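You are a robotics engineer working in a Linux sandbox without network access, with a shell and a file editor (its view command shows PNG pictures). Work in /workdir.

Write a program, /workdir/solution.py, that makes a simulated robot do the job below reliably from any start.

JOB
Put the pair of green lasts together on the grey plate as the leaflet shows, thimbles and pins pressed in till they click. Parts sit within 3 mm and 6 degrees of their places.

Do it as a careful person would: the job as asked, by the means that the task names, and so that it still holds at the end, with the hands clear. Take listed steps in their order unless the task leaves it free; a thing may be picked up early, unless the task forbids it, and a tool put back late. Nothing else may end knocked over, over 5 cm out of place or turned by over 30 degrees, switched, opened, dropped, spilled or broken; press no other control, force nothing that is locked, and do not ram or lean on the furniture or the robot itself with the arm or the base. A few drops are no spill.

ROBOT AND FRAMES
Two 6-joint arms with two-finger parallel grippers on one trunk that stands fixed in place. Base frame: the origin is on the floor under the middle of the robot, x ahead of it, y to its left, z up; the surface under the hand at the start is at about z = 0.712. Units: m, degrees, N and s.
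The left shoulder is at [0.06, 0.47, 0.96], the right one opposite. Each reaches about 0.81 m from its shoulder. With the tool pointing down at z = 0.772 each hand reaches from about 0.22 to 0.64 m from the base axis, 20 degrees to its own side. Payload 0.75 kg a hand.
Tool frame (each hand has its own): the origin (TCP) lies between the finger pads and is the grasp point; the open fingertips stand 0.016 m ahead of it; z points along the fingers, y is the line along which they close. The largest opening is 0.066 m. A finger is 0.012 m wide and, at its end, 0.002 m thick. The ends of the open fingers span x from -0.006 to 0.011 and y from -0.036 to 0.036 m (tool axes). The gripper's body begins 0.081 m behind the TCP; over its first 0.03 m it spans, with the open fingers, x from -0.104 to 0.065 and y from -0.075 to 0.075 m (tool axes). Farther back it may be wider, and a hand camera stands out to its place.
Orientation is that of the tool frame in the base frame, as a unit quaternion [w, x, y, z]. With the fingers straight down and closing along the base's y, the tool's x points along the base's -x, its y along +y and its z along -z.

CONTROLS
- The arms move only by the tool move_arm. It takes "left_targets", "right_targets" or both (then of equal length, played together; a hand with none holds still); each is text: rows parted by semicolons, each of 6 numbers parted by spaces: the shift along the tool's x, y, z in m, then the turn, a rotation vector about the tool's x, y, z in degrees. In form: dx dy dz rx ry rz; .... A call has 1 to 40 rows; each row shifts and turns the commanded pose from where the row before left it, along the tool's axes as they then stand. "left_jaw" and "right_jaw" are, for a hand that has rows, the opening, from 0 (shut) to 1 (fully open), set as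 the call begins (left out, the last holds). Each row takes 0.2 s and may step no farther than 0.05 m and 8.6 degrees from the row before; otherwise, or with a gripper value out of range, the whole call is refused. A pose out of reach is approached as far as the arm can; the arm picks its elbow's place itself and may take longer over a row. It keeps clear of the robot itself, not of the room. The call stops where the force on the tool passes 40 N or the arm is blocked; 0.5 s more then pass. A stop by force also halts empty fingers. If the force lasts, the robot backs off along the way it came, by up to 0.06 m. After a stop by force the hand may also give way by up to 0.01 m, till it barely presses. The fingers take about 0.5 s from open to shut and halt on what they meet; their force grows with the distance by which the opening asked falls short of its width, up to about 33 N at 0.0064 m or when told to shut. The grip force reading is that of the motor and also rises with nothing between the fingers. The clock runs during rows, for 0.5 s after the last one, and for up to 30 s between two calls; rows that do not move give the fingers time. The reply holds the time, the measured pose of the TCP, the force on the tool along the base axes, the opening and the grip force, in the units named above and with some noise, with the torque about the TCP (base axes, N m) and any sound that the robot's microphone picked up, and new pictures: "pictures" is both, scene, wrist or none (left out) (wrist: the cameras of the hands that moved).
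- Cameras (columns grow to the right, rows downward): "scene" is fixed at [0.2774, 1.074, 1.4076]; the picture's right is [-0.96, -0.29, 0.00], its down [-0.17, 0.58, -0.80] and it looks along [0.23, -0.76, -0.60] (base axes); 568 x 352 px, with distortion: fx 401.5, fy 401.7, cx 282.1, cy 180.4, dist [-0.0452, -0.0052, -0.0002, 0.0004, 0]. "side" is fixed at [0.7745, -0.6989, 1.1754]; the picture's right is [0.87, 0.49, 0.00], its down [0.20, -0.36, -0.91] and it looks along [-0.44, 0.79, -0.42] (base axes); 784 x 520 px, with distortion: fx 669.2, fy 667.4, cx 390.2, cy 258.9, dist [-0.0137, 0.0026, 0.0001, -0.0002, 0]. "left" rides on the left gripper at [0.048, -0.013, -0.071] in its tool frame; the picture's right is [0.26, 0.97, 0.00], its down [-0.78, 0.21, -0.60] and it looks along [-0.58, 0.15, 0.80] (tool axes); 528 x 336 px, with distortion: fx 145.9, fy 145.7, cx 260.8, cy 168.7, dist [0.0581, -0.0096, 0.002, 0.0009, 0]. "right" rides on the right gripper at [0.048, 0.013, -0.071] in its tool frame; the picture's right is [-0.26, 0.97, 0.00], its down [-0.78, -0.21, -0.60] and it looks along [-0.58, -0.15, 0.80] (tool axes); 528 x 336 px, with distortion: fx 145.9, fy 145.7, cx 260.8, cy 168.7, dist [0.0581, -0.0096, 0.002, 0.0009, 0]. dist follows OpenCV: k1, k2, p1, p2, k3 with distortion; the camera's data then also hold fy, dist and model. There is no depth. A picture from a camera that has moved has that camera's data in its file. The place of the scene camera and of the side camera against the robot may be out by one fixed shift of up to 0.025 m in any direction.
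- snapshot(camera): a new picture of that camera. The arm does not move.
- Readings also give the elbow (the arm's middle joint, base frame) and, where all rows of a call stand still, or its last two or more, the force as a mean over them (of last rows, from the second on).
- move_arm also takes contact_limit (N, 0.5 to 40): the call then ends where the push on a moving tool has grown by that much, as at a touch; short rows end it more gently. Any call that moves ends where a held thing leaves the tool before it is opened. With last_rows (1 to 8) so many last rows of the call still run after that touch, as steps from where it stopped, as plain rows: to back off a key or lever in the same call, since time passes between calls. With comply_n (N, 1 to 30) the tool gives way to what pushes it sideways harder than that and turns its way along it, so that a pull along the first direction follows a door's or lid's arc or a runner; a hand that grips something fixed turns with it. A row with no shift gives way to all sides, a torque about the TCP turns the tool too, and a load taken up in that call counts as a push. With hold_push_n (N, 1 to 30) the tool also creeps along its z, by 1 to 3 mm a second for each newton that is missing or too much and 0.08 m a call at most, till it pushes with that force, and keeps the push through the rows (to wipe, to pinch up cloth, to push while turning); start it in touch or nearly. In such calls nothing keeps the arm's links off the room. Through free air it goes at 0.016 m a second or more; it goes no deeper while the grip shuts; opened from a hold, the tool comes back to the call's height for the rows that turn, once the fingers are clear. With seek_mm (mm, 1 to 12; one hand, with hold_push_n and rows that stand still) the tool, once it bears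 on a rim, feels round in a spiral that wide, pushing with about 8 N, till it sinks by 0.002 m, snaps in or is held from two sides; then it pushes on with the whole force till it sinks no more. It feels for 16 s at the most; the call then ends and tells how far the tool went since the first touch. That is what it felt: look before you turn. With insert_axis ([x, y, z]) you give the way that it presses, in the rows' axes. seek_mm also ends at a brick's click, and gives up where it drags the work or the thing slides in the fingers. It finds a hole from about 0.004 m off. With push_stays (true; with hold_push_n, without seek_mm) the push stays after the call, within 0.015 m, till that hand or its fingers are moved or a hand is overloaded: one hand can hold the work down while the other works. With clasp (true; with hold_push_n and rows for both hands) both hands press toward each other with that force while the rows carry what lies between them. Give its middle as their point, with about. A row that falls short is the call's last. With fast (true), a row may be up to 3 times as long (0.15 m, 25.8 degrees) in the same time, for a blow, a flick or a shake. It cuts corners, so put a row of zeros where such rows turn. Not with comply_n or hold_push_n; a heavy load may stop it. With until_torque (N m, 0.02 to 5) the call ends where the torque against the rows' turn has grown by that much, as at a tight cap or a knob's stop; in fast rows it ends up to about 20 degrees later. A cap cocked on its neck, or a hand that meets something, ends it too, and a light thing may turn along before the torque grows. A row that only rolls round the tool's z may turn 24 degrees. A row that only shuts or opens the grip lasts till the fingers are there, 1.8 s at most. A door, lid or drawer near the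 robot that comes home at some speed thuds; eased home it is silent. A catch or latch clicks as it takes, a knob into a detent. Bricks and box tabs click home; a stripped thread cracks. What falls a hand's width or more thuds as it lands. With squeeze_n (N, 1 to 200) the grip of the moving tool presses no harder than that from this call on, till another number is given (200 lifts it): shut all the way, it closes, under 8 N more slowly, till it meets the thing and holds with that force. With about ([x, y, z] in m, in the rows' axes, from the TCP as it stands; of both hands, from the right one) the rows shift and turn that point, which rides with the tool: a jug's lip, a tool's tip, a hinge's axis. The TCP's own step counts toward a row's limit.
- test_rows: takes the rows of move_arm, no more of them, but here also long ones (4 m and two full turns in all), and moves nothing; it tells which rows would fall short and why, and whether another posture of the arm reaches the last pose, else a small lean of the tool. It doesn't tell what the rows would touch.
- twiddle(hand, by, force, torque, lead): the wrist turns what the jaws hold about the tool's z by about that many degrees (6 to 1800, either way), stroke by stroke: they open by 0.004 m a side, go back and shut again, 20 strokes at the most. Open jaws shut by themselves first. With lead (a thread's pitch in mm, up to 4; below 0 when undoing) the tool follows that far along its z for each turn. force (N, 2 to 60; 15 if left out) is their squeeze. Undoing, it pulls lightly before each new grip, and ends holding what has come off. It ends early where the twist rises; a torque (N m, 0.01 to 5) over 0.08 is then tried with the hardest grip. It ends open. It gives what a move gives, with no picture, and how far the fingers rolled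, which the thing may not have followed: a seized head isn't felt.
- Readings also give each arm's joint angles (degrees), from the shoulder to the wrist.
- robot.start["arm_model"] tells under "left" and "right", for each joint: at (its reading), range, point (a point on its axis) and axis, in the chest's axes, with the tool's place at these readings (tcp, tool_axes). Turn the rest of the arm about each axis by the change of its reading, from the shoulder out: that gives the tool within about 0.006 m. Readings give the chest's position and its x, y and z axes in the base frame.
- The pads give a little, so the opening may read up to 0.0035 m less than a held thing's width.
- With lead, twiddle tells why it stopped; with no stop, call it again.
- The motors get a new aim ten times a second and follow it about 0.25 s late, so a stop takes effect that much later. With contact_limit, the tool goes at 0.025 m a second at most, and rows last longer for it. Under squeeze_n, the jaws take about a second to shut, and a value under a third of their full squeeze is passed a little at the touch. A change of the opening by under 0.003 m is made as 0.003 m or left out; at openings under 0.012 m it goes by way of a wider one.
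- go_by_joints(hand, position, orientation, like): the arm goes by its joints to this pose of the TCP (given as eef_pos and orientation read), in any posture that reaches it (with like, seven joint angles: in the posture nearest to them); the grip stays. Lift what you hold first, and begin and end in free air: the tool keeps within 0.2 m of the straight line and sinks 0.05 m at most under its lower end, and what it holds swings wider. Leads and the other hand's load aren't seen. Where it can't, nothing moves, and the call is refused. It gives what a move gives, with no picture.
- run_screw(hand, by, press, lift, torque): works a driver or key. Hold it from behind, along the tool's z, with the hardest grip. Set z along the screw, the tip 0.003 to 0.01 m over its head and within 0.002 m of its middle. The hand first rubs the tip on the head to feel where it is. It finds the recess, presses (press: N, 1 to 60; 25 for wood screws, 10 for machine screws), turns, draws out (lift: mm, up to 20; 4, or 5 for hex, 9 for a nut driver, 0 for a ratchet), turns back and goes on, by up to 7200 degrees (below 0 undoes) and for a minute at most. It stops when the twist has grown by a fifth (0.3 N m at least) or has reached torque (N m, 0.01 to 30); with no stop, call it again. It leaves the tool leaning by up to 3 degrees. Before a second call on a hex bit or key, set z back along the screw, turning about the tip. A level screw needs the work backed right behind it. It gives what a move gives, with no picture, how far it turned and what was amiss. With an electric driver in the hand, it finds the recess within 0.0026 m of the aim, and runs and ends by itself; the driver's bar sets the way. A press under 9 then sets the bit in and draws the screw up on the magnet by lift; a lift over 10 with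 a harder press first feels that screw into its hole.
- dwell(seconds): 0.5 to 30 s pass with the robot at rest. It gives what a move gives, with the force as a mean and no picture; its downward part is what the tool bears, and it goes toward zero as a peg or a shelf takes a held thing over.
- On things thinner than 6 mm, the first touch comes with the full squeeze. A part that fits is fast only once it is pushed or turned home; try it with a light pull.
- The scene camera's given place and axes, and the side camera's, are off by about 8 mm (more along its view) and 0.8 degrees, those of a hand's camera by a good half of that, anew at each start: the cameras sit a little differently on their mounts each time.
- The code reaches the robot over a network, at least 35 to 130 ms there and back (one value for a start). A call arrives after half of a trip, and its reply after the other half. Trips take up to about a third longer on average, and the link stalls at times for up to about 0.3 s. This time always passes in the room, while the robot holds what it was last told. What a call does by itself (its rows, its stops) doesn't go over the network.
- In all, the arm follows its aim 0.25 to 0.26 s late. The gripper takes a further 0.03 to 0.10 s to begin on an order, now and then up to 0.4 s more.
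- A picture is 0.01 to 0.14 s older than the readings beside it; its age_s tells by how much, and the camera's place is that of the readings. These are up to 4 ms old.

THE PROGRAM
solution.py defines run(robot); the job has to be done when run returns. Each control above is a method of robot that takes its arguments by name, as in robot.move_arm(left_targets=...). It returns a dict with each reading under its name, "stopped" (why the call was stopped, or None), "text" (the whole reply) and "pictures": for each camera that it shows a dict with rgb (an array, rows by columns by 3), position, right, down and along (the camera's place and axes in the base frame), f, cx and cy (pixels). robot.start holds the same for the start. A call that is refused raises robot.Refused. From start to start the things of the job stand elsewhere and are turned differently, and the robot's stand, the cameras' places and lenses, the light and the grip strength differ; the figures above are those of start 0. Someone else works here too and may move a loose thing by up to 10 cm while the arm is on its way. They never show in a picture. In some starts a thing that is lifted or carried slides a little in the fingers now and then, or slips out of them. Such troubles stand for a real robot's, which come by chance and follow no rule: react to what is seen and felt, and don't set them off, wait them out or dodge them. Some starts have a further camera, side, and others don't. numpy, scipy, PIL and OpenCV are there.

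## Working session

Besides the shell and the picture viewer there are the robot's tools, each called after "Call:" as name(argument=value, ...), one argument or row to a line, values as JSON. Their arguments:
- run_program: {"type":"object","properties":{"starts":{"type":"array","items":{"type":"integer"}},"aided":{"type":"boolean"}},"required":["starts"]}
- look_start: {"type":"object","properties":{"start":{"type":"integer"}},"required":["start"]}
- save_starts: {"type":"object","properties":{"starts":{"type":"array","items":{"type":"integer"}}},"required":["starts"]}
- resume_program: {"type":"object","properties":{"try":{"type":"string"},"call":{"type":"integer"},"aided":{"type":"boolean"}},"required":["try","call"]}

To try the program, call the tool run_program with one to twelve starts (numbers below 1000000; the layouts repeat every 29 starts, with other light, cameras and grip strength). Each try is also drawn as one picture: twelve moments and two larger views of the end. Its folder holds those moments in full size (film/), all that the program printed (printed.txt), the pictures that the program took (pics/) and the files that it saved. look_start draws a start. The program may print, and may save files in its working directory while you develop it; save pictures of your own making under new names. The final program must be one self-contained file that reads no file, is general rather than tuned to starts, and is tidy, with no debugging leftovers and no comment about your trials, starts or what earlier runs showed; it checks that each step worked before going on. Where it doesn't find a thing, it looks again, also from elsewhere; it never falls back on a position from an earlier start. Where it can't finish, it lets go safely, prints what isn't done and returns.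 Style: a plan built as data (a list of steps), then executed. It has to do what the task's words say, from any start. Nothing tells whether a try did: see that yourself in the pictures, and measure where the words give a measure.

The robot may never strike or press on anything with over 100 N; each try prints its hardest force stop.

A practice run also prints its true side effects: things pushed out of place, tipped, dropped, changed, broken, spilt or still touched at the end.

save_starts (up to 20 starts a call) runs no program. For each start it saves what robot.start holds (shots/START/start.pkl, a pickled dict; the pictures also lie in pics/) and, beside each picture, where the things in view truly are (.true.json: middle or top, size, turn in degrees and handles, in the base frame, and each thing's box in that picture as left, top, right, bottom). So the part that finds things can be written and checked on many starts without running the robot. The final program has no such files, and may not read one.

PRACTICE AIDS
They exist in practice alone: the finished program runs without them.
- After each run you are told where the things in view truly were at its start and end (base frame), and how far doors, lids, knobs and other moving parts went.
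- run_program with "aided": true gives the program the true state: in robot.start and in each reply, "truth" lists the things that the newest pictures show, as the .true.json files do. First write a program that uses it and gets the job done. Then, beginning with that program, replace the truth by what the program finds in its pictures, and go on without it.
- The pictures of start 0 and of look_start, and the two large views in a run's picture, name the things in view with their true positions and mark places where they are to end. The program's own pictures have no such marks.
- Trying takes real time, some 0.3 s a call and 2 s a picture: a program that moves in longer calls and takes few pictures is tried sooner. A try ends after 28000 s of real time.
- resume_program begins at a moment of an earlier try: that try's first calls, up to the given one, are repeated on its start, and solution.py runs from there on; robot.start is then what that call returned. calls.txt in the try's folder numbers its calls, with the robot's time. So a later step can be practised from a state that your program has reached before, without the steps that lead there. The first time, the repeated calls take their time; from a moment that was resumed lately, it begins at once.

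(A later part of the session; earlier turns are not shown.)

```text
    while steps and carry_out(bench, *steps[0]):
                    ~~~~~~~~~^^^^^^^^^^^^^^^^^^
  File "solution.py", line 1695, in carry_out
    recover(bench)
    ~~~~~~~^^^^^^^
  File "solution.py", line 1610, in recover
    bench.park(arm)
    ~~~~~~~~~~^^^^^
  File "solution.py", line 1062, in park
    self.travel(arm, arm.home)
    ~~~~~~~~~~~^^^^^^^^^^^^^^^
  File "solution.py", line 1059, in travel
    arm.follow([*up[1:], *across[1:], *down[1:] * descend], opening)
    ~~~~~~~~~~^^^^^^^^^^^^^^^^^^^^^^^^^^^^^^^^^^^^^^^^^^^^^^^^^^^^^^
  File "solution.py", line 784, in follow
    self.send(aims, opening, still=int(np.abs(here - start).max() > 3))
    ~~~~~~~~~^^^^^^^^^^^^^^^^^^^^^^^^^^^^^^^^^^^^^^^^^^^^^^^^^^^^^^^^^^
  File "solution.py", line 766, in send
    raise Setback(f"the {self.side} arm was stopped: {self.reply['stopped']}")
<run_path>.Setback: the right arm was stopped: stopped in row 5 (right hand): the held thing left the tool; the commanded pose is now the measured one

start 63: the program ran to its end; ended at 1922 s after 894 calls; force stops 0; side effects: none; picture: runs/017_start63/film.png
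truly, at the start (base frame, m): heel plate middle [0.291, 0.067, 0.718], turned 39.0 degrees; left last body middle [0.421, 0.077, 0.744], turned 4.0 degrees; left instep block middle [0.443, 0.159, 0.727], turned 4.0 degrees; heel plate middle [0.461, -0.327, 0.718], turned -94.0 degrees; right last body middle [0.404, -0.231, 0.744], turned 0.0 degrees; right instep block middle [0.288, -0.303, 0.727], turned -91.0 degrees; pair tie middle [0.377, 0.226, 0.734], turned 6.0 degrees; steel thimble middle [0.395, -0.524, 0.719], turned -152.0 degrees; brass pin middle [0.389, -0.41, 0.745], turned -85.0 degrees; steel thimble middle [0.383, -0.313, 0.719], turned 172.0 degrees; brass pin middle [0.433, -0.406, 0.745], turned -85.0 degrees; tie rest middle [0.377, 0.226, 0.723], turned 6.0 degrees; pairing plate middle [0.404, -0.08, 0.727], turned -90.0 degrees; heel strap middle [0.306, 0.304, 0.765], turned to 0.0 degrees (shut 0.0, open 150.0); pin rack middle [0.411, -0.408, 0.723], turned -85.0 degrees; right shoe last middle [0.357, 0.303, 0.748], turned -2.0 degrees
truly, at the end (base frame, m): heel plate middle [0.353, -0.037, 0.728], turned -2.0 degrees; left last body middle [0.403, -0.04, 0.756], turned -2.0 degrees; left instep block middle [0.413, -0.038, 0.771], turned -3.0 degrees; heel plate middle [0.353, -0.123, 0.729], turned 0.0 degrees; right last body middle [0.403, -0.123, 0.756], turned 0.0 degrees; right instep block middle [0.413, -0.124, 0.772], turned 2.0 degrees; pair tie middle [0.377, 0.226, 0.734], turned 6.0 degrees; steel thimble middle [0.363, -0.123, 0.776], turned -76.0 degrees; brass pin middle [0.389, -0.41, 0.745], turned -85.0 degrees; steel thimble middle [0.363, -0.038, 0.774], turned -50.0 degrees; brass pin middle [0.429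, -0.082, 0.729], turned 98.0 degrees; heel strap middle [0.306, 0.385, 0.765], turned to 0.0 degrees (shut 0.0, open 150.0); heel strap middle [0.306, 0.304, 0.765], turned to 0.0 degrees (shut 0.0, open 150.0); heel strap middle [0.299, 0.491, 0.765], turned to 0.0 degrees (shut 0.0, open 150.0); left shoe last middle [0.357, 0.384, 0.748], turned 0.0 degrees; right shoe last middle [0.357, 0.303, 0.748], turned -2.0 degrees
truly, parts that move: heel strap turns from 0 (shut) to 150 (open) degrees: 0 at the start, 0 to 0 on the way, 0 at the end; heel strap turns from 0 (shut) to 150 (open) degrees: 0 at the start, 0 to 0 on the way, 0 at the end; heel strap turns from 0 (shut) to 150 (open) degrees: 0 at the start, 0 to 0 on the way, 0 at the end; heel strap turns from 0 (shut) to 150 (open) degrees: 0 at the start, 0 to 0 on the way, 0 at the end; heel strap turns from 0 (shut) to 150 (open) degrees: 0 at the start, 0 to 0 on the way, 0 at the end
fit left heel plate: the fingers have missed the left heel plate
fit left pin: the left pin is not seen in its place
fit left pin: the left pin is not in sight
fit left pin: the left pin is not in sight
fit left pin: the left pin is not in sight
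fit left pin: the left pin is not in sight
fit left pin: the left pin is not in sight
fit left pin: the left pin is not in sight
fit left pin: the left pin is not in sight
fit left pin: the left pin is not in sight
Not done: fit the left pin
Not done: press the left pin
Not done: fit the right pin
Not done: press the right pin
Not done: fit the tie

start 64: the program ran to its end; ended at 1372 s after 775 calls; force stops 0; side effects: none; picture: runs/017_start64/film.png
truly, at the start (base frame, m): heel plate middle [0.46, 0.195, 0.718], turned -2.0 degrees; left last body middle [0.431, 0.125, 0.744], turned -2.0 degrees; left instep block middle [0.31, 0.182, 0.727], turned -77.0 degrees; heel plate middle [0.439, -0.409, 0.718], turned 120.0 degrees; right last body middle [0.367, -0.178, 0.744], turned 6.0 degrees; right instep block middle [0.365, -0.256, 0.727], turned 2.0 degrees; pair tie middle [0.366, 0.262, 0.734], turned 11.0 degrees; steel thimble middle [0.287, -0.4, 0.719], turned -95.0 degrees; brass pin middle [0.379, -0.329, 0.745], turned -89.0 degrees; steel thimble middle [0.316, -0.436, 0.719], turned 98.0 degrees; brass pin middle [0.423, -0.328, 0.745], turned -89.0 degrees; pairing plate middle [0.404, -0.03, 0.727], turned -90.0 degrees; tie rest middle [0.366, 0.262, 0.723], turned 11.0 degrees; pin rack middle [0.401, -0.329, 0.723], turned -89.0 degrees; right shoe last middle [0.635, 0.131, 0.749], turned 3.0 degrees; left shoe last middle [0.64, 0.039, 0.749], turned -3.0 degrees
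truly, at the end (base frame, m): heel plate middle [0.353, 0.013, 0.728], turned 0.0 degrees; left last body middle [0.403, 0.013, 0.756], turned 0.0 degrees; left instep block middle [0.413, 0.013, 0.771], turned 0.0 degrees; heel plate middle [0.353, -0.073, 0.728], turned 0.0 degrees; right last body middle [0.404, -0.072, 0.756], turned 1.0 degrees; right instep block middle [0.413, -0.073, 0.771], turned 0.0 degrees; pair tie middle [0.363, -0.031, 0.788], turned -89.0 degrees; steel thimble middle [0.363, 0.013, 0.774], turned -107.0 degrees; brass pin middle [0.394, -0.072, 0.772], turned -22.0 degrees; steel thimble middle [0.363, -0.073, 0.774], turned -23.0 degrees; brass pin middle [0.394, 0.013, 0.772], turned -77.0 degrees; heel strap middle [0.306, 0.354, 0.765], turned to 0.0 degrees (shut 0.0, open 150.0); heel strap middle [0.306, 0.435, 0.765], turned to 0.0 degrees (shut 0.0, open 150.0); right shoe last middle [0.357, 0.353, 0.748], turned -2.0 degrees; left shoe last middle [0.357, 0.434, 0.748], turned 0.0 degrees; right lasted sandal middle [0.357, 0.351, 0.747], turned -2.0 degrees
truly, parts that move: heel strap turns from 0 (shut) to 150 (open) degrees: 0 at the start, 0 to 0 on the way, 0 at the end; heel strap turns from 0 (shut) to 150 (open) degrees: 0 at the start, 0 to 0 on the way, 0 at the end; heel strap turns from 0 (shut) to 150 (open) degrees: 0 at the start, 0 to 0 on the way, 0 at the end

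start 66: the program ran to its end; ended at 1576 s after 927 calls; force stops 0; side effects: none; picture: runs/017_start66/film.png
truly, at the start (base frame, m): heel plate middle [0.389, 0.295, 0.718], turned 147.0 degrees; left last body middle [0.41, 0.216, 0.744], turned -2.0 degrees; left instep block middle [0.291, 0.231, 0.727], turned 99.0 degrees; heel plate middle [0.314, -0.336, 0.718], turned 55.0 degrees; right last body middle [0.38, -0.106, 0.743], turned 9.0 degrees; right instep block middle [0.453, -0.29, 0.727], turned -149.0 degrees; pair tie middle [0.403, 0.364, 0.734], turned 2.0 degrees; steel thimble middle [0.337, -0.269, 0.719], turned -113.0 degrees; brass pin middle [0.412, -0.212, 0.745], turned -88.0 degrees; steel thimble middle [0.27, -0.175, 0.719], turned 85.0 degrees; brass pin middle [0.456, -0.21, 0.745], turned -88.0 degrees; pairing plate middle [0.404, 0.07, 0.727], turned -90.0 degrees; tie rest middle [0.403, 0.364, 0.723], turned 2.0 degrees; pin rack middle [0.434, -0.211, 0.723], turned -88.0 degrees; heel strap middle [0.306, 0.454, 0.765], turned to 0.0 degrees (shut 0.0, open 150.0); right shoe last middle [0.357, 0.453, 0.748], turned -2.0 degrees
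truly, at the end (base frame, m): heel plate middle [0.353, 0.113, 0.728], turned 1.0 degrees; left last body middle [0.403, 0.112, 0.756], turned 1.0 degrees; left instep block middle [0.412, 0.113, 0.771], turned 1.0 degrees; heel plate middle [0.353, 0.027, 0.728], turned 0.0 degrees; right last body middle [0.404, 0.027, 0.756], turned 1.0 degrees; right instep block middle [0.413, 0.026, 0.771], turned 1.0 degrees; pair tie middle [0.363, 0.069, 0.788], turned -88.0 degrees; steel thimble middle [0.364, 0.026, 0.774], turned -80.0 degrees; brass pin middle [0.395, 0.026, 0.772], turned -55.0 degrees; steel thimble middle [0.363, 0.112, 0.774], turned -67.0 degrees; brass pin middle [0.394, 0.113, 0.772], turned -134.0 degrees; heel strap middle [0.306, 0.454, 0.765], turned to 0.0 degrees (shut 0.0, open 150.0); right shoe last middle [0.357, 0.453, 0.748], turned -2.0 degrees; heel strap middle [0.306, 0.535, 0.765], turned to 0.0 degrees (shut 0.0, open 150.0); tie rest middle [0.402, 0.364, 0.723], turned 2.0 degrees; right lasted sandal middle [0.357, 0.451, 0.747], turned -2.0 degrees
truly, parts that move: heel strap turns from 0 (shut) to 150 (open) degrees: 0 at the start, 0 to 0 on the way, 0 at the end; heel strap turns from 0 (shut) to 150 (open) degrees: 0 at the start, 0 to 0 on the way, 0 at the end; heel strap turns from 0 (shut) to 150 (open) degrees: 0 at the start, 0 to 0 on the way, 0 at the end

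start 67: the program ran to its end; ended at 1387 s after 740 calls; force stops 0; side effects: none; picture: runs/017_start67/film.png
truly, at the start (base frame, m): heel plate middle [0.523, 0.237, 0.718], turned 35.0 degrees; left last body middle [0.438, 0.162, 0.744], turned 2.0 degrees; left instep block middle [0.378, 0.25, 0.727], turned 1.0 degrees; heel plate middle [0.54, -0.189, 0.718], turned -20.0 degrees; right last body middle [0.415, -0.127, 0.744], turned 0.0 degrees; right instep block middle [0.555, -0.376, 0.727], turned 97.0 degrees; pair tie middle [0.468, 0.314, 0.734], turned 5.0 degrees; steel thimble middle [0.39, -0.193, 0.719], turned 172.0 degrees; brass pin middle [0.411, -0.29, 0.745], turned -88.0 degrees; steel thimble middle [0.455, -0.412, 0.719], turned -173.0 degrees; brass pin middle [0.455, -0.289, 0.745], turned -88.0 degrees; pin rack middle [0.433, -0.289, 0.723], turned -88.0 degrees; pairing plate middle [0.454, 0.02, 0.727], turned -90.0 degrees; tie rest middle [0.468, 0.314, 0.723], turned 5.0 degrees; heel strap middle [0.356, 0.404, 0.765], turned to 0.0 degrees (shut 0.0, open 150.0); right insole middle [0.68, -0.23, 0.72], turned 0.0 degrees
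truly, at the end (base frame, m): heel plate middle [0.404, 0.063, 0.728], turned 0.0 degrees; left last body middle [0.454, 0.061, 0.756], turned -1.0 degrees; left instep block middle [0.463, 0.062, 0.771], turned -1.0 degrees; heel plate middle [0.403, -0.024, 0.728], turned 1.0 degrees; right last body middle [0.453, -0.024, 0.756], turned -1.0 degrees; right instep block middle [0.463, -0.025, 0.771], turned -1.0 degrees; pair tie middle [0.414, 0.02, 0.788], turned 89.0 degrees; brass pin middle [0.444, -0.024, 0.772], turned -65.0 degrees; steel thimble middle [0.413, -0.024, 0.774], turned 171.0 degrees; brass pin middle [0.445, 0.062, 0.772], turned -165.0 degrees; heel strap middle [0.356, 0.404, 0.765], turned to 0.0 degrees (shut 0.0, open 150.0); heel strap middle [0.356, 0.485, 0.765], turned to 0.0 degrees (shut 0.0, open 150.0); right shoe last middle [0.407, 0.403, 0.748], turned -2.0 degrees; right lasted sandal middle [0.407, 0.401, 0.747], turned -2.0 degrees; left shoe last middle [0.407, 0.484, 0.748], turned 0.0 degrees; pin rack middle [0.436, -0.289, 0.723], turned -88.0 degrees
truly, parts that move: heel strap turns from 0 (shut) to 150 (open) degrees: 0 at the start, 0 to 0 on the way, 0 at the end; heel strap turns from 0 (shut) to 150 (open) degrees: 0 at the start, 0 to 0 on the way, 0 at the end; heel strap turns from 0 (shut) to 150 (open) degrees: 0 at the start, 0 to 0 on the way, 0 at the end; heel strap turns from 0 (shut) to 150 (open) degrees: 0 at the start, 0 to 0 on the way, 0 at the end

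start 68: the program ran to its end; ended at 1655 s after 793 calls; force stops 0; side effects: none; picture: runs/017_start68/film.png
truly, at the start (base frame, m): heel plate middle [0.446, 0.211, 0.718], turned -65.0 degrees; left last body middle [0.436, 0.125, 0.744], turned 11.0 degrees; left instep block middle [0.345, 0.233, 0.727], turned 11.0 degrees; heel plate middle [0.311, -0.164, 0.718], turned -70.0 degrees; right last body middle [0.433, -0.226, 0.744], turned 19.0 degrees; right instep block middle [0.337, -0.402, 0.727], turned 48.0 degrees; pair tie middle [0.47, 0.269, 0.734], turned 0.0 degrees; steel thimble middle [0.307, -0.25, 0.719], turned 118.0 degrees; brass pin middle [0.382, -0.325, 0.745], turned -90.0 degrees; steel thimble middle [0.408, -0.405, 0.719], turned -141.0 degrees; brass pin middle [0.426, -0.325, 0.745], turned -90.0 degrees; tie rest middle [0.47, 0.269, 0.723], turned 0.0 degrees; pin rack middle [0.404, -0.325, 0.723], turned -90.0 degrees; heel strap middle [0.306, 0.354, 0.765], turned to 0.0 degrees (shut 0.0, open 150.0); right shoe last middle [0.357, 0.353, 0.748], turned -2.0 degrees; right lasted sandal middle [0.357, 0.351, 0.747], turned -2.0 degrees
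truly, at the end (base frame, m): heel plate middle [0.353, 0.013, 0.728], turned 0.0 degrees; left last body middle [0.403, 0.012, 0.756], turned 0.0 degrees; left instep block middle [0.413, 0.013, 0.771], turned 2.0 degrees; heel plate middle [0.352, -0.074, 0.729], turned 0.0 degrees; right last body middle [0.403, -0.073, 0.756], turned 0.0 degrees; right instep block middle [0.337, -0.402, 0.727], turned 48.0 degrees; pair tie middle [0.47, 0.269, 0.734], turned 0.0 degrees; steel thimble middle [0.363, 0.012, 0.774], turned -105.0 degrees; brass pin middle [0.382, -0.325, 0.745], turned -90.0 degrees; steel thimble middle [0.363, -0.073, 0.776], turned -43.0 degrees; brass pin middle [0.426, -0.325, 0.745], turned -90.0 degrees; heel strap middle [0.306, 0.354, 0.765], turned to 0.0 degrees (shut 0.0, open 150.0); heel strap middle [0.306, 0.435, 0.765], turned to 0.0 degrees (shut 0.0, open 150.0); right shoe last middle [0.357, 0.353, 0.748], turned -2.0 degrees; left shoe last middle [0.357, 0.434, 0.748], turned 0.0 degrees; right lasted sandal middle [0.357, 0.351, 0.747], turned -2.0 degrees
truly, parts that move: heel strap turns from 0 (shut) to 150 (open) degrees: 0 at the start, 0 to 0 on the way, 0 at the end; heel strap turns from 0 (shut) to 150 (open) degrees: 0 at the start, 0 to 0 on the way, 0 at the end; heel strap turns from 0 (shut) to 150 (open) degrees: 0 at the start, 0 to 0 on the way, 0 at the end
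fit left block: the left arm was stopped: stopped in row 4 (left hand): the held thing left the tool; the commanded pose is now the measured one
fit left block: the left block is not in sight
fit left block: the left block is not in sight
fit left block: the left block is not in sight
fit left block: the left block is not in sight
fit left block: the left block is not in sight
fit left block: the left block is not in sight
fit left block: the left block is not in sight
fit left block: the left block is not in sight
Not done: fit the left block
Not done: fit the right block
Not done: fit the left pin
Not done: press the left pin
Not done: fit the right pin
Not done: press the right pin
Not done: fit the tie

start 69: the program ran to its end; ended at 1481 s after 644 calls; force stops 0; side effects: none; picture: runs/017_start69/film.png
truly, at the start (base frame, m): heel plate middle [0.452, 0.287, 0.718], turned -169.0 degrees; left last body middle [0.365, 0.175, 0.744], turned 2.0 degrees; left instep block middle [0.384, 0.25, 0.727], turned 2.0 degrees; heel plate middle [0.438, -0.22, 0.718], turned -11.0 degrees; right last body middle [0.3, -0.161, 0.743], turned 16.0 degrees; right instep block middle [0.329, -0.351, 0.727], turned 138.0 degrees; pair tie middle [0.278, 0.302, 0.734], turned -1.0 degrees; steel thimble middle [0.425, -0.125, 0.719], turned -114.0 degrees; brass pin middle [0.332, -0.275, 0.745], turned -90.0 degrees; steel thimble middle [0.244, -0.26, 0.719], turned 155.0 degrees; brass pin middle [0.376, -0.275, 0.745], turned -90.0 degrees; right shoe last middle [0.585, 0.181, 0.749], turned 3.0 degrees; pairing plate middle [0.354, 0.02, 0.727], turned -90.0 degrees; tie rest middle [0.278, 0.302, 0.723], turned -1.0 degrees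; right shoe last middle [0.307, 0.403, 0.748], turned -2.0 degrees; pin rack middle [0.354, -0.275, 0.723], turned -90.0 degrees
truly, at the end (base frame, m): heel plate middle [0.303, 0.062, 0.728], turned 0.0 degrees; left last body middle [0.354, 0.061, 0.756], turned 0.0 degrees; left instep block middle [0.384, 0.25, 0.727], turned 2.0 degrees; heel plate middle [0.303, -0.024, 0.728], turned -1.0 degrees; right last body middle [0.354, -0.023, 0.756], turned 0.0 degrees; right instep block middle [0.357, -0.411, 0.727], turned 139.0 degrees; pair tie middle [0.278, 0.302, 0.734], turned -1.0 degrees; steel thimble middle [0.314, 0.062, 0.774], turned -73.0 degrees; brass pin middle [0.332, -0.275, 0.745], turned -90.0 degrees; steel thimble middle [0.244, -0.26, 0.719], turned 155.0 degrees; brass pin middle [0.376, -0.275, 0.745], turned -90.0 degrees; heel strap middle [0.256, 0.404, 0.765], turned to 0.0 degrees (shut 0.0, open 150.0); right shoe last middle [0.307, 0.403, 0.748], turned -2.0 degrees; heel strap middle [0.256, 0.485, 0.765], turned to 0.0 degrees (shut 0.0, open 150.0); right lasted sandal middle [0.307, 0.401, 0.747], turned -2.0 degrees; tie rest middle [0.278, 0.302, 0.723], turned -1.0 degrees
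truly, parts that move: heel strap turns from 0 (shut) to 150 (open) degrees: 0 at the start, 0 to 0 on the way, 0 at the end; heel strap turns from 0 (shut) to 150 (open) degrees: 0 at the start, 0 to 0 on the way, 0 at the end; heel strap turns from 0 (shut) to 150 (open) degrees: 0 at the start, 0 to 0 on the way, 0 at the end; heel strap turns from 0 (shut) to 150 (open) degrees: 0 at the start, 0 to 0 on the way, 0 at the end
fit left heel plate: the left heel plate is not in sight
fit left body: the left arm was stopped: stopped in row 4 (left hand): the held thing left the tool; the commanded pose is now the measured one
fit right thimble: there is no way to move the right thimble
fit right thimble: there is no way to move the right thimble
fit right thimble: there is no way to move the right thimble
fit right thimble: there is no way to move the right thimble
fit right thimble: there is no way to move the right thimble
fit right thimble: there is no way to move the right thimble
fit right thimble: there is no way to move the right thimble
fit right thimble: there is no way to move the right thimble
fit right thimble: there is no way to move the right thimble
Not done: fit the right thimble
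Not done: press the right thimble
Not done: fit the left block
Not done: fit the right block
Not done: fit the left pin
Not done: press the left pin
Not done: fit the right pin
Not done: press the right pin
Not done: fit the tie

start 70: the program ran to its end; ended at 1517 s after 961 calls; force stops 9, the hardest at 66 N; side effects: none; picture: runs/017_start70/film.png
truly, at the start (base frame, m): heel plate middle [0.451, 0.31, 0.718], turned 93.0 degrees; left last body middle [0.414, 0.22, 0.744], turned -12.0 degrees; left instep block middle [0.287, 0.326, 0.727], turned -108.0 degrees; heel plate middle [0.504, -0.194, 0.718], turned 10.0 degrees; right last body middle [0.402, -0.074, 0.744], turned -3.0 degrees; right instep block middle [0.421, -0.174, 0.727], turned 14.0 degrees; pair tie middle [0.448, 0.368, 0.734], turned 4.0 degrees; steel thimble middle [0.39, -0.334, 0.719], turned -92.0 degrees; brass pin middle [0.347, -0.242, 0.745], turned -89.0 degrees; steel thimble middle [0.319, -0.332, 0.719], turned 119.0 degrees; brass pin middle [0.391, -0.241, 0.745], turned -89.0 degrees; tie rest middle [0.448, 0.368, 0.723], turned 4.0 degrees; heel strap middle [0.306, 0.454, 0.765], turned to 0.0 degrees (shut 0.0, open 150.0); right shoe last middle [0.357, 0.453, 0.748], turned -2.0 degrees; pin rack middle [0.369, -0.242, 0.723], turned -89.0 degrees; right lasted sandal middle [0.357, 0.451, 0.747], turned -2.0 degrees
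truly, at the end (base frame, m): left last body middle [0.405, 0.111, 0.756], turned 0.0 degrees; left instep block middle [0.287, 0.326, 0.727], turned -108.0 degrees; heel plate middle [0.353, 0.026, 0.728], turned 0.0 degrees; right last body middle [0.403, 0.027, 0.756], turned 0.0 degrees; right instep block middle [0.421, -0.174, 0.727], turned 14.0 degrees; pair tie middle [0.448, 0.368, 0.734], turned 4.0 degrees; steel thimble middle [0.39, -0.334, 0.719], turned -92.0 degrees; brass pin middle [0.347, -0.242, 0.745], turned -89.0 degrees; steel thimble middle [0.309, -0.302, 0.719], turned -49.0 degrees; brass pin middle [0.391, -0.241, 0.745], turned -89.0 degrees; heel strap middle [0.306, 0.454, 0.765], turned to 0.0 degrees (shut 0.0, open 150.0); right shoe last middle [0.357, 0.453, 0.748], turned -2.0 degrees; heel strap middle [0.306, 0.535, 0.765], turned to 0.0 degrees (shut 0.0, open 150.0); right lasted sandal middle [0.357, 0.451, 0.747], turned -2.0 degrees; pin rack middle [0.369, -0.242, 0.723], turned -89.0 degrees; left shoe last middle [0.357, 0.534, 0.748], turned 0.0 degrees
truly, parts that move: heel strap turns from 0 (shut) to 150 (open) degrees: 0 at the start, 0 to 0 on the way, 0 at the end; heel strap turns from 0 (shut) to 150 (open) degrees: 0 at the start, 0 to 0 on the way, 0 at the end; heel strap turns from 0 (shut) to 150 (open) degrees: 0 at the start, 0 to 0 on the way, 0 at the end; heel strap turns from 0 (shut) to 150 (open) degrees: 0 at the start, 0 to 0 on the way, 0 at the end
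fit left thimble: the left thimble does not go in
the right arm was stopped: stopped in row 4 (right hand): the force on the tool passed its limit at 48 N (the readings are from after the stop); the commanded pose is now the measured one
fit left thimble: the right arm was stopped: stopped in row 3 (right hand): the force on the tool passed its limit at 48 N (the readings are from after the stop); the commanded pose is now the measured one
fit left thimble: the right arm was stopped: stopped in row 3 (right hand): the force on the tool passed its limit at 50 N (the readings are from after the stop); the commanded pose is now the measured one
fit left thimble: the right arm was stopped: stopped in row 3 (right hand): the force on the tool passed its limit at 51 N (the readings are from after the stop); the commanded pose is now the measured one
fit left thimble: the right arm was stopped: stopped in row 3 (right hand): the force on the tool passed its limit at 61 N (the readings are from after the stop); the commanded pose is now the measured one
fit left thimble: the right arm was stopped: stopped in row 3 (right hand): the force on the tool passed its limit at 66 N (the readings are from after the stop); the commanded pose is now the measured one
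fit left thimble: the right arm was stopped: stopped in row 3 (right hand): the force on the tool passed its limit at 52 N (the readings are from after the stop); the commanded pose is now the measured one
fit left thimble: the right arm was stopped: stopped in row 2 (right hand): the force on the tool passed its limit at 49 N (the readings are from after the stop); the commanded pose is now the measured one
fit left thimble: the right arm was stopped: stopped in row 2 (right hand): the force on the tool passed its limit at 48 N (the readings are from after the stop); the commanded pose is now the measured one
Not done: fit the left thimble
Not done: press the left thimble
Not done: fit the right thimble
Not done: press the right thimble
Not done: fit the left block
Not done: fit the right block
Not done: fit the left pin
Not done: press the left pin
Not done: fit the right pin
Not done: press the right pin
Not done: fit the tie

start 72: the program ran to its end; ended at 2133 s after 1045 calls; force stops 0; side effects: none; picture: runs/017_start72/film.png
truly, at the start (base frame, m): heel plate middle [0.289, 0.282, 0.718], turned -31.0 degrees; left last body middle [0.413, 0.198, 0.744], turned -8.0 degrees; left instep block middle [0.281, 0.182, 0.727], turned 94.0 degrees; heel plate middle [0.438, -0.411, 0.718], turned 153.0 degrees; right last body middle [0.405, -0.137, 0.744], turned 5.0 degrees; right instep block middle [0.354, -0.212, 0.727], turned 0.0 degrees; pair tie middle [0.388, 0.315, 0.734], turned 11.0 degrees; steel thimble middle [0.419, -0.242, 0.719], turned -120.0 degrees; brass pin middle [0.382, -0.275, 0.745], turned -90.0 degrees; steel thimble middle [0.511, -0.222, 0.719], turned 138.0 degrees; brass pin middle [0.426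, -0.275, 0.745], turned -90.0 degrees; pin rack middle [0.404, -0.275, 0.723], turned -90.0 degrees; pairing plate middle [0.404, 0.02, 0.727], turned -90.0 degrees; tie rest middle [0.388, 0.315, 0.723], turned 11.0 degrees; heel strap middle [0.306, 0.404, 0.765], turned to 0.0 degrees (shut 0.0, open 150.0); right shoe last middle [0.357, 0.403, 0.748], turned -2.0 degrees
truly, at the end (base frame, m): heel plate middle [0.353, 0.063, 0.728], turned 0.0 degrees; left last body middle [0.404, 0.061, 0.756], turned -2.0 degrees; left instep block middle [0.413, 0.062, 0.771], turned -4.0 degrees; heel plate middle [0.354, -0.024, 0.728], turned 2.0 degrees; right last body middle [0.404, -0.023, 0.756], turned -1.0 degrees; right instep block middle [0.414, -0.025, 0.771], turned 1.0 degrees; pair tie middle [0.388, 0.315, 0.734], turned 11.0 degrees; steel thimble middle [0.364, -0.024, 0.774], turned -69.0 degrees; brass pin middle [0.397, 0.011, 0.729], turned 99.0 degrees; steel thimble middle [0.363, 0.063, 0.774], turned -68.0 degrees; brass pin middle [0.429, -0.275, 0.745], turned -90.0 degrees; heel strap middle [0.306, 0.404, 0.765], turned to 0.0 degrees (shut 0.0, open 150.0); heel strap middle [0.306, 0.485, 0.765], turned to 0.0 degrees (shut 0.0, open 150.0); right shoe last middle [0.357, 0.403, 0.748], turned -2.0 degrees; right lasted sandal middle [0.357, 0.401, 0.747], turned -2.0 degrees; left shoe last middle [0.357, 0.484, 0.748], turned 0.0 degrees
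truly, parts that move: heel strap turns from 0 (shut) to 150 (open) degrees: 0 at the start, 0 to 0 on the way, 0 at the end; heel strap turns from 0 (shut) to 150 (open) degrees: 0 at the start, 0 to 0 on the way, 0 at the end; heel strap turns from 0 (shut) to 150 (open) degrees: 0 at the start, 0 to 0 on the way, 0 at the end
fit right body: the right body is not where it was
fit left block: the left arm was stopped: stopped in row 7 (left hand): the held thing left the tool; the commanded pose is now the measured one
fit left pin: the left pin is not seen in its place
fit left pin: the left pin is not in sight
fit left pin: the left pin is not in sight
fit left pin: the left pin is not in sight
fit left pin: the left pin is not in sight
fit left pin: the left pin is not in sight
fit left pin: the left pin is not in sight
fit left pin: the left pin is not in sight
fit left pin: the left pin is not in sight
Not done: fit the left pin
Not done: press the left pin
Not done: fit the right pin
Not done: press the right pin
Not done: fit the tie

start 73: the program ran to its end; ended at 1659 s after 915 calls; force stops 0; side effects: none; picture: runs/017_start73/film.png
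truly, at the start (base frame, m): heel plate middle [0.428, 0.351, 0.718], turned 121.0 degrees; left last body middle [0.416, 0.269, 0.744], turned 1.0 degrees; left instep block middle [0.351, 0.349, 0.727], turned 9.0 degrees; heel plate middle [0.273, -0.074, 0.718], turned -51.0 degrees; right last body middle [0.404, -0.031, 0.744], turned 0.0 degrees; right instep block middle [0.406, -0.113, 0.727], turned 14.0 degrees; pair tie middle [0.409, 0.421, 0.734], turned 13.0 degrees; steel thimble middle [0.331, -0.127, 0.719], turned 122.0 degrees; brass pin middle [0.4, -0.188, 0.745], turned -100.0 degrees; steel thimble middle [0.411, -0.278, 0.719], turned -141.0 degrees; brass pin middle [0.443, -0.195, 0.745], turned -100.0 degrees; tie rest middle [0.409, 0.421, 0.723], turned 13.0 degrees; heel strap middle [0.306, 0.504, 0.765], turned to 0.0 degrees (shut 0.0, open 150.0); right shoe last middle [0.357, 0.503, 0.748], turned -2.0 degrees; pairing plate middle [0.404, 0.12, 0.727], turned -90.0 degrees; right lasted sandal middle [0.357, 0.501, 0.747], turned -2.0 degrees
truly, at the end (base frame, m): heel plate middle [0.354, 0.162, 0.728], turned 2.0 degrees; left last body middle [0.405, 0.16, 0.756], turned 0.0 degrees; left instep block middle [0.414, 0.161, 0.771], turned 0.0 degrees; heel plate middle [0.353, 0.076, 0.728], turned 0.0 degrees; right last body middle [0.404, 0.076, 0.755], turned 0.0 degrees; right instep block middle [0.413, 0.075, 0.771], turned 1.0 degrees; pair tie middle [0.364, 0.118, 0.788], turned -91.0 degrees; steel thimble middle [0.364, 0.161, 0.774], turned -70.0 degrees; brass pin middle [0.395, 0.161, 0.772], turned 16.0 degrees; steel thimble middle [0.363, 0.076, 0.774], turned -77.0 degrees; brass pin middle [0.394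, 0.076, 0.772], turned -163.0 degrees; heel strap middle [0.306, 0.504, 0.765], turned to 0.0 degrees (shut 0.0, open 150.0); right shoe last middle [0.357, 0.503, 0.748], turned -2.0 degrees; tie rest middle [0.409, 0.421, 0.723], turned 13.0 degrees; right lasted sandal middle [0.357, 0.501, 0.747], turned -2.0 degrees; heel strap middle [0.306, 0.585, 0.765], turned to 0.0 degrees (shut 0.0, open 150.0)
truly, parts that move: heel strap turns from 0 (shut) to 150 (open) degrees: 0 at the start, 0 to 0 on the way, 0 at the end; heel strap turns from 0 (shut) to 150 (open) degrees: 0 at the start, 0 to 0 on the way, 0 at the end; heel strap turns from 0 (shut) to 150 (open) degrees: 0 at the start, 0 to 0 on the way, 0 at the end
fit right pin: the right pin does not go in
```

```bash
cd /workdir; ls; wc -l src/*.py dev/*.py; ls runs | tail -20
```

```text
dev
pics
runs
shots
solution.py
src
start0
tmp
    10 src/00_head.py
   166 src/10_geom.py
    84 src/20_models.py
   257 src/30_vision.py
    60 src/35_belief.py
    63 src/40_arm.py
   221 src/45_hand.py
   133 src/50_things.py
   164 src/60_bench.py
   168 src/65_survey.py
   138 src/70_plan.py
   207 src/80_work.py
    34 src/90_run.py
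   105 dev/base.py
     5 dev/build.py
    41 dev/cams.py
    47 dev/data.py
    22 dev/e1.py
    32 dev/e2.py
    26 dev/e3.py
    35 dev/e4.py
    26 dev/e5.py
     2 dev/ed.py
   193 dev/fit0.py
   101 dev/lib.py
    18 dev/lint.py
     8 dev/m1.py
    25 dev/m2.py
     7 dev/mk.py
    15 dev/mont.py
    46 dev/note.py
    14 dev/rec.py
     6 dev/s1.py
    43 dev/scan.py
     8 dev/show.py
     2 dev/state.py
     1 dev/todo.py
  2533 total
013_start47
013_start51
013_start54
013_start55
013_start57
014_start3
015_start3
016_start3
017_start58
017_start60
017_start62
017_start63
017_start64
017_start66
017_start67
017_start68
017_start69
017_start70
017_start72
017_start73
```

```bash
cd /workdir; cat src/00_head.py src/10_geom.py src/20_models.py
```

```text
"""Assembles a pair of two-part shoe lasts on their pairing plate.

The hand cameras find every part by its outline. One filter keeps the poses of all parts and the
calibration of both arms, so that each part is brought to its seat as seen in the same picture.
The job itself is the list PLAN at the end.
"""
import contextlib
import copy
import itertools

import cv2
import numpy as np

MM = 1e-3
DEG = np.pi / 180
TABLE = 0.712
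UP = np.array([0.0, 0.0, 1.0])
SIGN = {"left": 1, "right": -1}


# ---------------------------------------------------------------- poses

def turn(vector):
    """Rotation matrix of a rotation vector in radians."""
    return cv2.Rodrigues(np.array(vector, float))[0]


def about(axis, degrees):
    """Rotation matrix about the axis 'x', 'y' or 'z'."""
    return turn(np.eye(3)["xyz".index(axis)] * degrees * DEG)


def turn_vector(rotation):
    """Rotation vector of a rotation matrix, in radians."""
    skew = (rotation - rotation.T)[[2, 0, 1], [1, 2, 0]] / 2
    sine, cosine = np.linalg.norm(skew), (np.trace(rotation) - 1) / 2
    if cosine < -0.99:
        return cv2.Rodrigues(np.array(rotation))[0].ravel()
    return skew * (np.arctan2(sine, cosine) / sine if sine > 1e-12 else 1.0)


def pose(place=(0, 0, 0), rotation=np.eye(3)):
    out = np.eye(4)
    out[:3, :3], out[:3, 3] = rotation, place
    return out


def flat(x, y, yaw=0.0, z=TABLE):
    return pose((x, y, z), about("z", yaw))


def inverse(frame):
    return pose(-frame[:3, 3] @ frame[:3, :3], frame[:3, :3].T)


def carry(frame, points):
    return np.asarray(points) @ frame[:3, :3].T + frame[:3, 3]


def shifted(frame, shift):
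    return pose(frame[:3, 3] + shift, frame[:3, :3])


def nudged(frame, step):
    """The frame shifted by step[:3] and turned about its own origin by step[3:]."""
    return pose(frame[:3, 3] + step[:3], turn(step[3:]) @ frame[:3, :3])


def step_to(start, end):
    """The step that nudges one frame into another."""
    return np.r_[end[:3, 3] - start[:3, 3], turn_vector(end[:3, :3] @ start[:3, :3].T)]


def lever(arm):
    """Maps a small step about one point to the same motion about a point `arm` away."""
    out = np.eye(6)
    out[:3, 3:] = np.cross(np.eye(3), arm).T
    return out


def spread(mm, degrees, rotation=np.eye(3)):
    """Covariance of a step, from its deviations along and about the axes of `rotation`."""
    root = np.kron(np.eye(2), rotation) * np.r_[np.ones(3) * mm * MM, np.ones(3) * degrees * DEG]
    return root @ root.T


def unit(vectors):
    return vectors / (np.linalg.norm(vectors, axis=-1, keepdims=True) + 1e-15)


def heading(vector):
    return np.arctan2(vector[1], vector[0]) / DEG


def angle(a, b):
    return np.arccos(np.clip(unit(a) @ unit(b), -1, 1)) / DEG


# ---------------------------------------------------------------- meshes

# How the colour changes across an edge, from outside to inside; "any" has no fixed sense.
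CUES = {"any": (0, 0, 0), "dark": (-.33, -.34, -.33), "green": (-.7, 1, -.3), "brass": (.8, .1, -.9),
        "red": (1, -.7, -.3), "bare": (.7, -1, .3)}
CUE_COLOURS = np.array(list(CUES.values()), np.float32)


class Mesh:
    """Corner points, quadrilateral faces, and edges as (point, point, face, face, cue)."""

    def __init__(self, points, faces, edges, solid):
        self.points, self.faces, self.edges, self.solid = points, faces, edges, solid
        corners = points[faces]
        self.normals = unit(np.cross(corners[:, 2] - corners[:, 0], corners[:, 3] - corners[:, 1]))
        self.middles = corners.mean(1)
        self.triangles = np.r_[faces[solid][:, :3], faces[solid][:, [0, 2, 3]]]

    def __add__(self, other):
        p, f = len(self.points), len(self.faces)
        return Mesh(np.r_[self.points, other.points], np.r_[self.faces, other.faces + p],
                    np.r_[self.edges, other.edges + [p, p, f, f, 0]], np.r_[self.solid, other.solid])

    def moved(self, frame):
        return Mesh(carry(frame, self.points), self.faces, self.edges, self.solid)

    def plain(self):
        """The same shape without edges to look for."""
        return Mesh(self.points, self.faces, self.edges[:0], self.solid)

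    def mirrored(self):
        return Mesh(self.points * [1, -1, 1], self.faces[:, ::-1], self.edges, self.solid)


def loft(rings, cue):
    """A closed solid through anticlockwise rings of points in mm, from the bottom up."""
    rings = np.array(rings, float) * MM
    ends = np.repeat(rings[[0, -1]].mean(1, keepdims=True), rings.shape[1], 1)
    rings = np.r_[ends[:1], rings, ends[1:]]
    point = np.arange(rings.size // 3).reshape(rings.shape[:2])
    face, beside = point[:-1], np.roll(point, -1, 1)
    faces = np.stack([point[:-1], beside[:-1], beside[1:], point[1:]], -1).reshape(-1, 4)
    upright = np.stack([point[:-1], point[1:], face, np.roll(face, 1, 1)], -1)[1:-1]
    level = np.stack([point[1:-1], beside[1:-1], face[1:], face[:-1]], -1)
    edges = np.r_[upright.reshape(-1, 4), level.reshape(-1, 4)]
    edges = np.c_[edges, np.full(len(edges), list(CUES).index(cue))]
    return Mesh(rings.reshape(-1, 3), faces, edges, np.ones(len(faces), bool))


def rim(ring, cue):
    """The border of a flat patch that is seen from above only, such as the mouth of a hole."""
    n = len(ring)
    k = np.arange(n)
    faces = np.array([np.arange(4) * n // 4, [0] * 4])
    edges = np.c_[k, (k + 1) % n, 0 * k, 0 * k + 1, 0 * k + list(CUES).index(cue)]
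    return Mesh(np.array(ring) * MM, faces, edges, np.zeros(2, bool))


def circle(radius, z, at=(0, 0), n=16):
    a = np.arange(n) * 2 * np.pi / n
    radius = radius * (1 + 3.3 / n ** 2)
    return np.c_[at[0] + radius * np.cos(a), at[1] + radius * np.sin(a), np.full(n, z)]


def oblong(x0, x1, y0, y1, z):
    return np.array([[x0, y0, z], [x1, y0, z], [x1, y1, z], [x0, y1, z]], float)


def lathe(profile, cue, at=(0, 0), n=16):
    return loft([circle(radius, z, at, n) for radius, z in profile], cue)


def joined(meshes):
    return sum(meshes[1:], meshes[0])


def box(half_x, half_y, height, cue):
    return loft([oblong(-half_x, half_x, -half_y, half_y, z) for z in (0, height)], cue)


# ---------------------------------------------------------------- shapes of the parts, in mm

# Level sections of the left last: height, back, front, four sine and three cosine terms of its side.
LAST_SECTIONS = [
    (0, -56.5, 66.4, 25.4, 1.3, 3.4, -3.8, -0.4, -3.2, -3.0),
    (7, -71.5, 72.4, 27.2, 2.9, 3.1, -3.2, 0.3, -3.5, -3.4),
    (14, -73.2, 71.1, 27.5, 3.3, 3.0, -2.3, 0.0, -3.9, -3.3),
    (21, -72.7, 63.6, 26.8, 2.7, 3.1, -2.1, 0.5, -2.9, -2.7),
    (27, -71.3, 49.6, 26.4, 1.4, 3.1, -1.0, 1.0, -1.4, -1.7),
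    (32.5, -70.0, 37.1, 26.0, 0.4, 2.9, -0.1, 1.1, -0.3, -0.8),
    (39, -67.3, 24.9, 23.8, -0.1, 2.3, 0.2, 1.0, -0.1, -0.1),
    (47, -64.0, 14.8, 19.5, -0.2, 2.0, 0.1, 1.0, -0.1, -0.1),
    (55, -61.2, 8.8, 16.7, -0.2, 1.9, 0.0, 1.0, 0.0, -0.2),
    (63.2, -57.1, 3.1, 13.4, 0.1, 1.2, 0.1, 1.1, -0.1, 0.0)]
CUT, STEP, CROWN = -22.74, 32.5, 63.2
BORE, PIN_HOLE, DOWEL = (-41.0, 1.3), (-10.05, 1.3), (8.26, -4.84)
PLATE_TOP, POCKET_FLOOR, RACK_HOLES = 12.26, 10.1, (-66.6, -22.2, 22.2, 66.6)
PEGS = [(-69.87, 25.03), (-69.87, 61.42), (72.7, 18.5), (70.04, 56.1)]
# Sections of a finger: depth along the tool, its extent in x, and its extent in y beyond the jaw.
FINGER_SECTIONS = np.array([(-68, -31, 31, 8.0, 54), (-57, -29, 30, 7.3, 50), (-50, -24.6, 22.9, 6.61, 27),
                            (-12, -10.94, 14.71, 2.84, 14.26), (16.45, -0.77, 8.92, 0.15, 2.12)])


def last_section(z, back, front, *terms):
    """A ring of 40 points, of which the first 23 lie ahead of the cut."""
    cut = np.arccos((2 * CUT - back - front) / (front - back))
    a = np.r_[np.linspace(-cut, cut, 22, endpoint=False), np.linspace(cut, 2 * np.pi - cut, 18, endpoint=False)]
    side = np.c_[np.sin(np.outer(a, [1, 2, 3, 4])), np.cos(np.outer(a, [0, 1, 2]))] @ terms
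    return np.c_[(back + front) / 2 + (front - back) / 2 * np.cos(a), side, np.full(40, z)]


def body_mesh():
    rings = np.array([last_section(*section) for section in LAST_SECTIONS])
    heel = rings[5:].copy()
    heel[0] += (heel[1] - heel[0]) * 0.01
    heel[:, :23] = np.linspace(heel[:, 0], heel[:, 22], 23, axis=1)
    return (loft(np.r_[rings[:6], heel], "green") + rim(circle(6.05, CROWN, BORE), "dark") + rim(circle(3.3, STEP, PIN_HOLE), "dark")
            + lathe([(2.6, STEP), (2.6, STEP + 5.5), (1.6, STEP + 6.5)], "bare", DOWEL, 10))


def block_mesh():
    rings = [last_section(*section)[:23] for section in LAST_SECTIONS[5:]]
    return (loft(rings, "green") + rim(circle(3.55, CROWN, PIN_HOLE), "dark")).moved(pose((0, 0, -STEP * MM)))


def heel_mesh():
    a = np.linspace(90, 270, 19) * DEG
    c = np.cos(a)
    edge = np.c_[15.87 + 32.01 * c, np.sin(a) * (20.07 - 2.73 * c + 4.4 * c ** 2 - 1.84 * c ** 4)]
    studs = [lathe([(2.32, 2.2), (2.32, 11.7), (1.4, 13.1)], "any", (-0.48, y), 10) for y in (-10.23, 10.23)]
    return joined([loft([np.c_[edge, np.full(19, z)] for z in (0, 2.2)], "any")] + studs)


def thimble_mesh():
    return lathe([(3.8, -16), (5.65, -13.5), (5.65, 13), (7.8, 13), (7.8, 16)], "any") + rim(circle(3.45, 16), "dark")


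def pin_mesh():
    return lathe([(1.3, -44), (2.5, -42), (2.5, 0), (6.15, 0), (6.15, 13), (4.5, 15)], "brass", n=12)


def tie_mesh():
    pegs = [lathe([(1.5, -22), (2.7, -20), (2.7, 0)], "any", (x, 0), 10) for x in (-43.3, 43.3)]
    return joined([box(53.5, 7.75, 14, "red")] + pegs)


def rack_mesh():
    return joined([box(85.5, 14.6, 21.7, "brass")] + [rim(circle(6.55, 21.7, (x, 0)), "dark") for x in (-66.6, 66.6)])


def plate_mesh(border):
    """The plate; its border serves to find it, but is too like its shadow to measure by."""
    pegs = joined([lathe([(3.89, PLATE_TOP), (3.89, 25.94), (2.09, 30)], "brass", at, 10) for at in PEGS])
    slab = box(88, 90, PLATE_TOP, "dark") if border else box(88, 90, POCKET_FLOOR, "dark").plain()
    return slab + pegs + pegs.mirrored()


def finger_rings(opening, levels):
    """Sections of the finger on the tool's +y side at the given depths."""
    x0, x1, y0, y1 = (np.interp(levels, FINGER_SECTIONS[:, 0], column) for column in FINGER_SECTIONS.T[1:])
    half = opening / MM / 2
    return np.array([oblong(*section) for section in zip(x0, x1, y0 + half, y1 + half, levels)])
```

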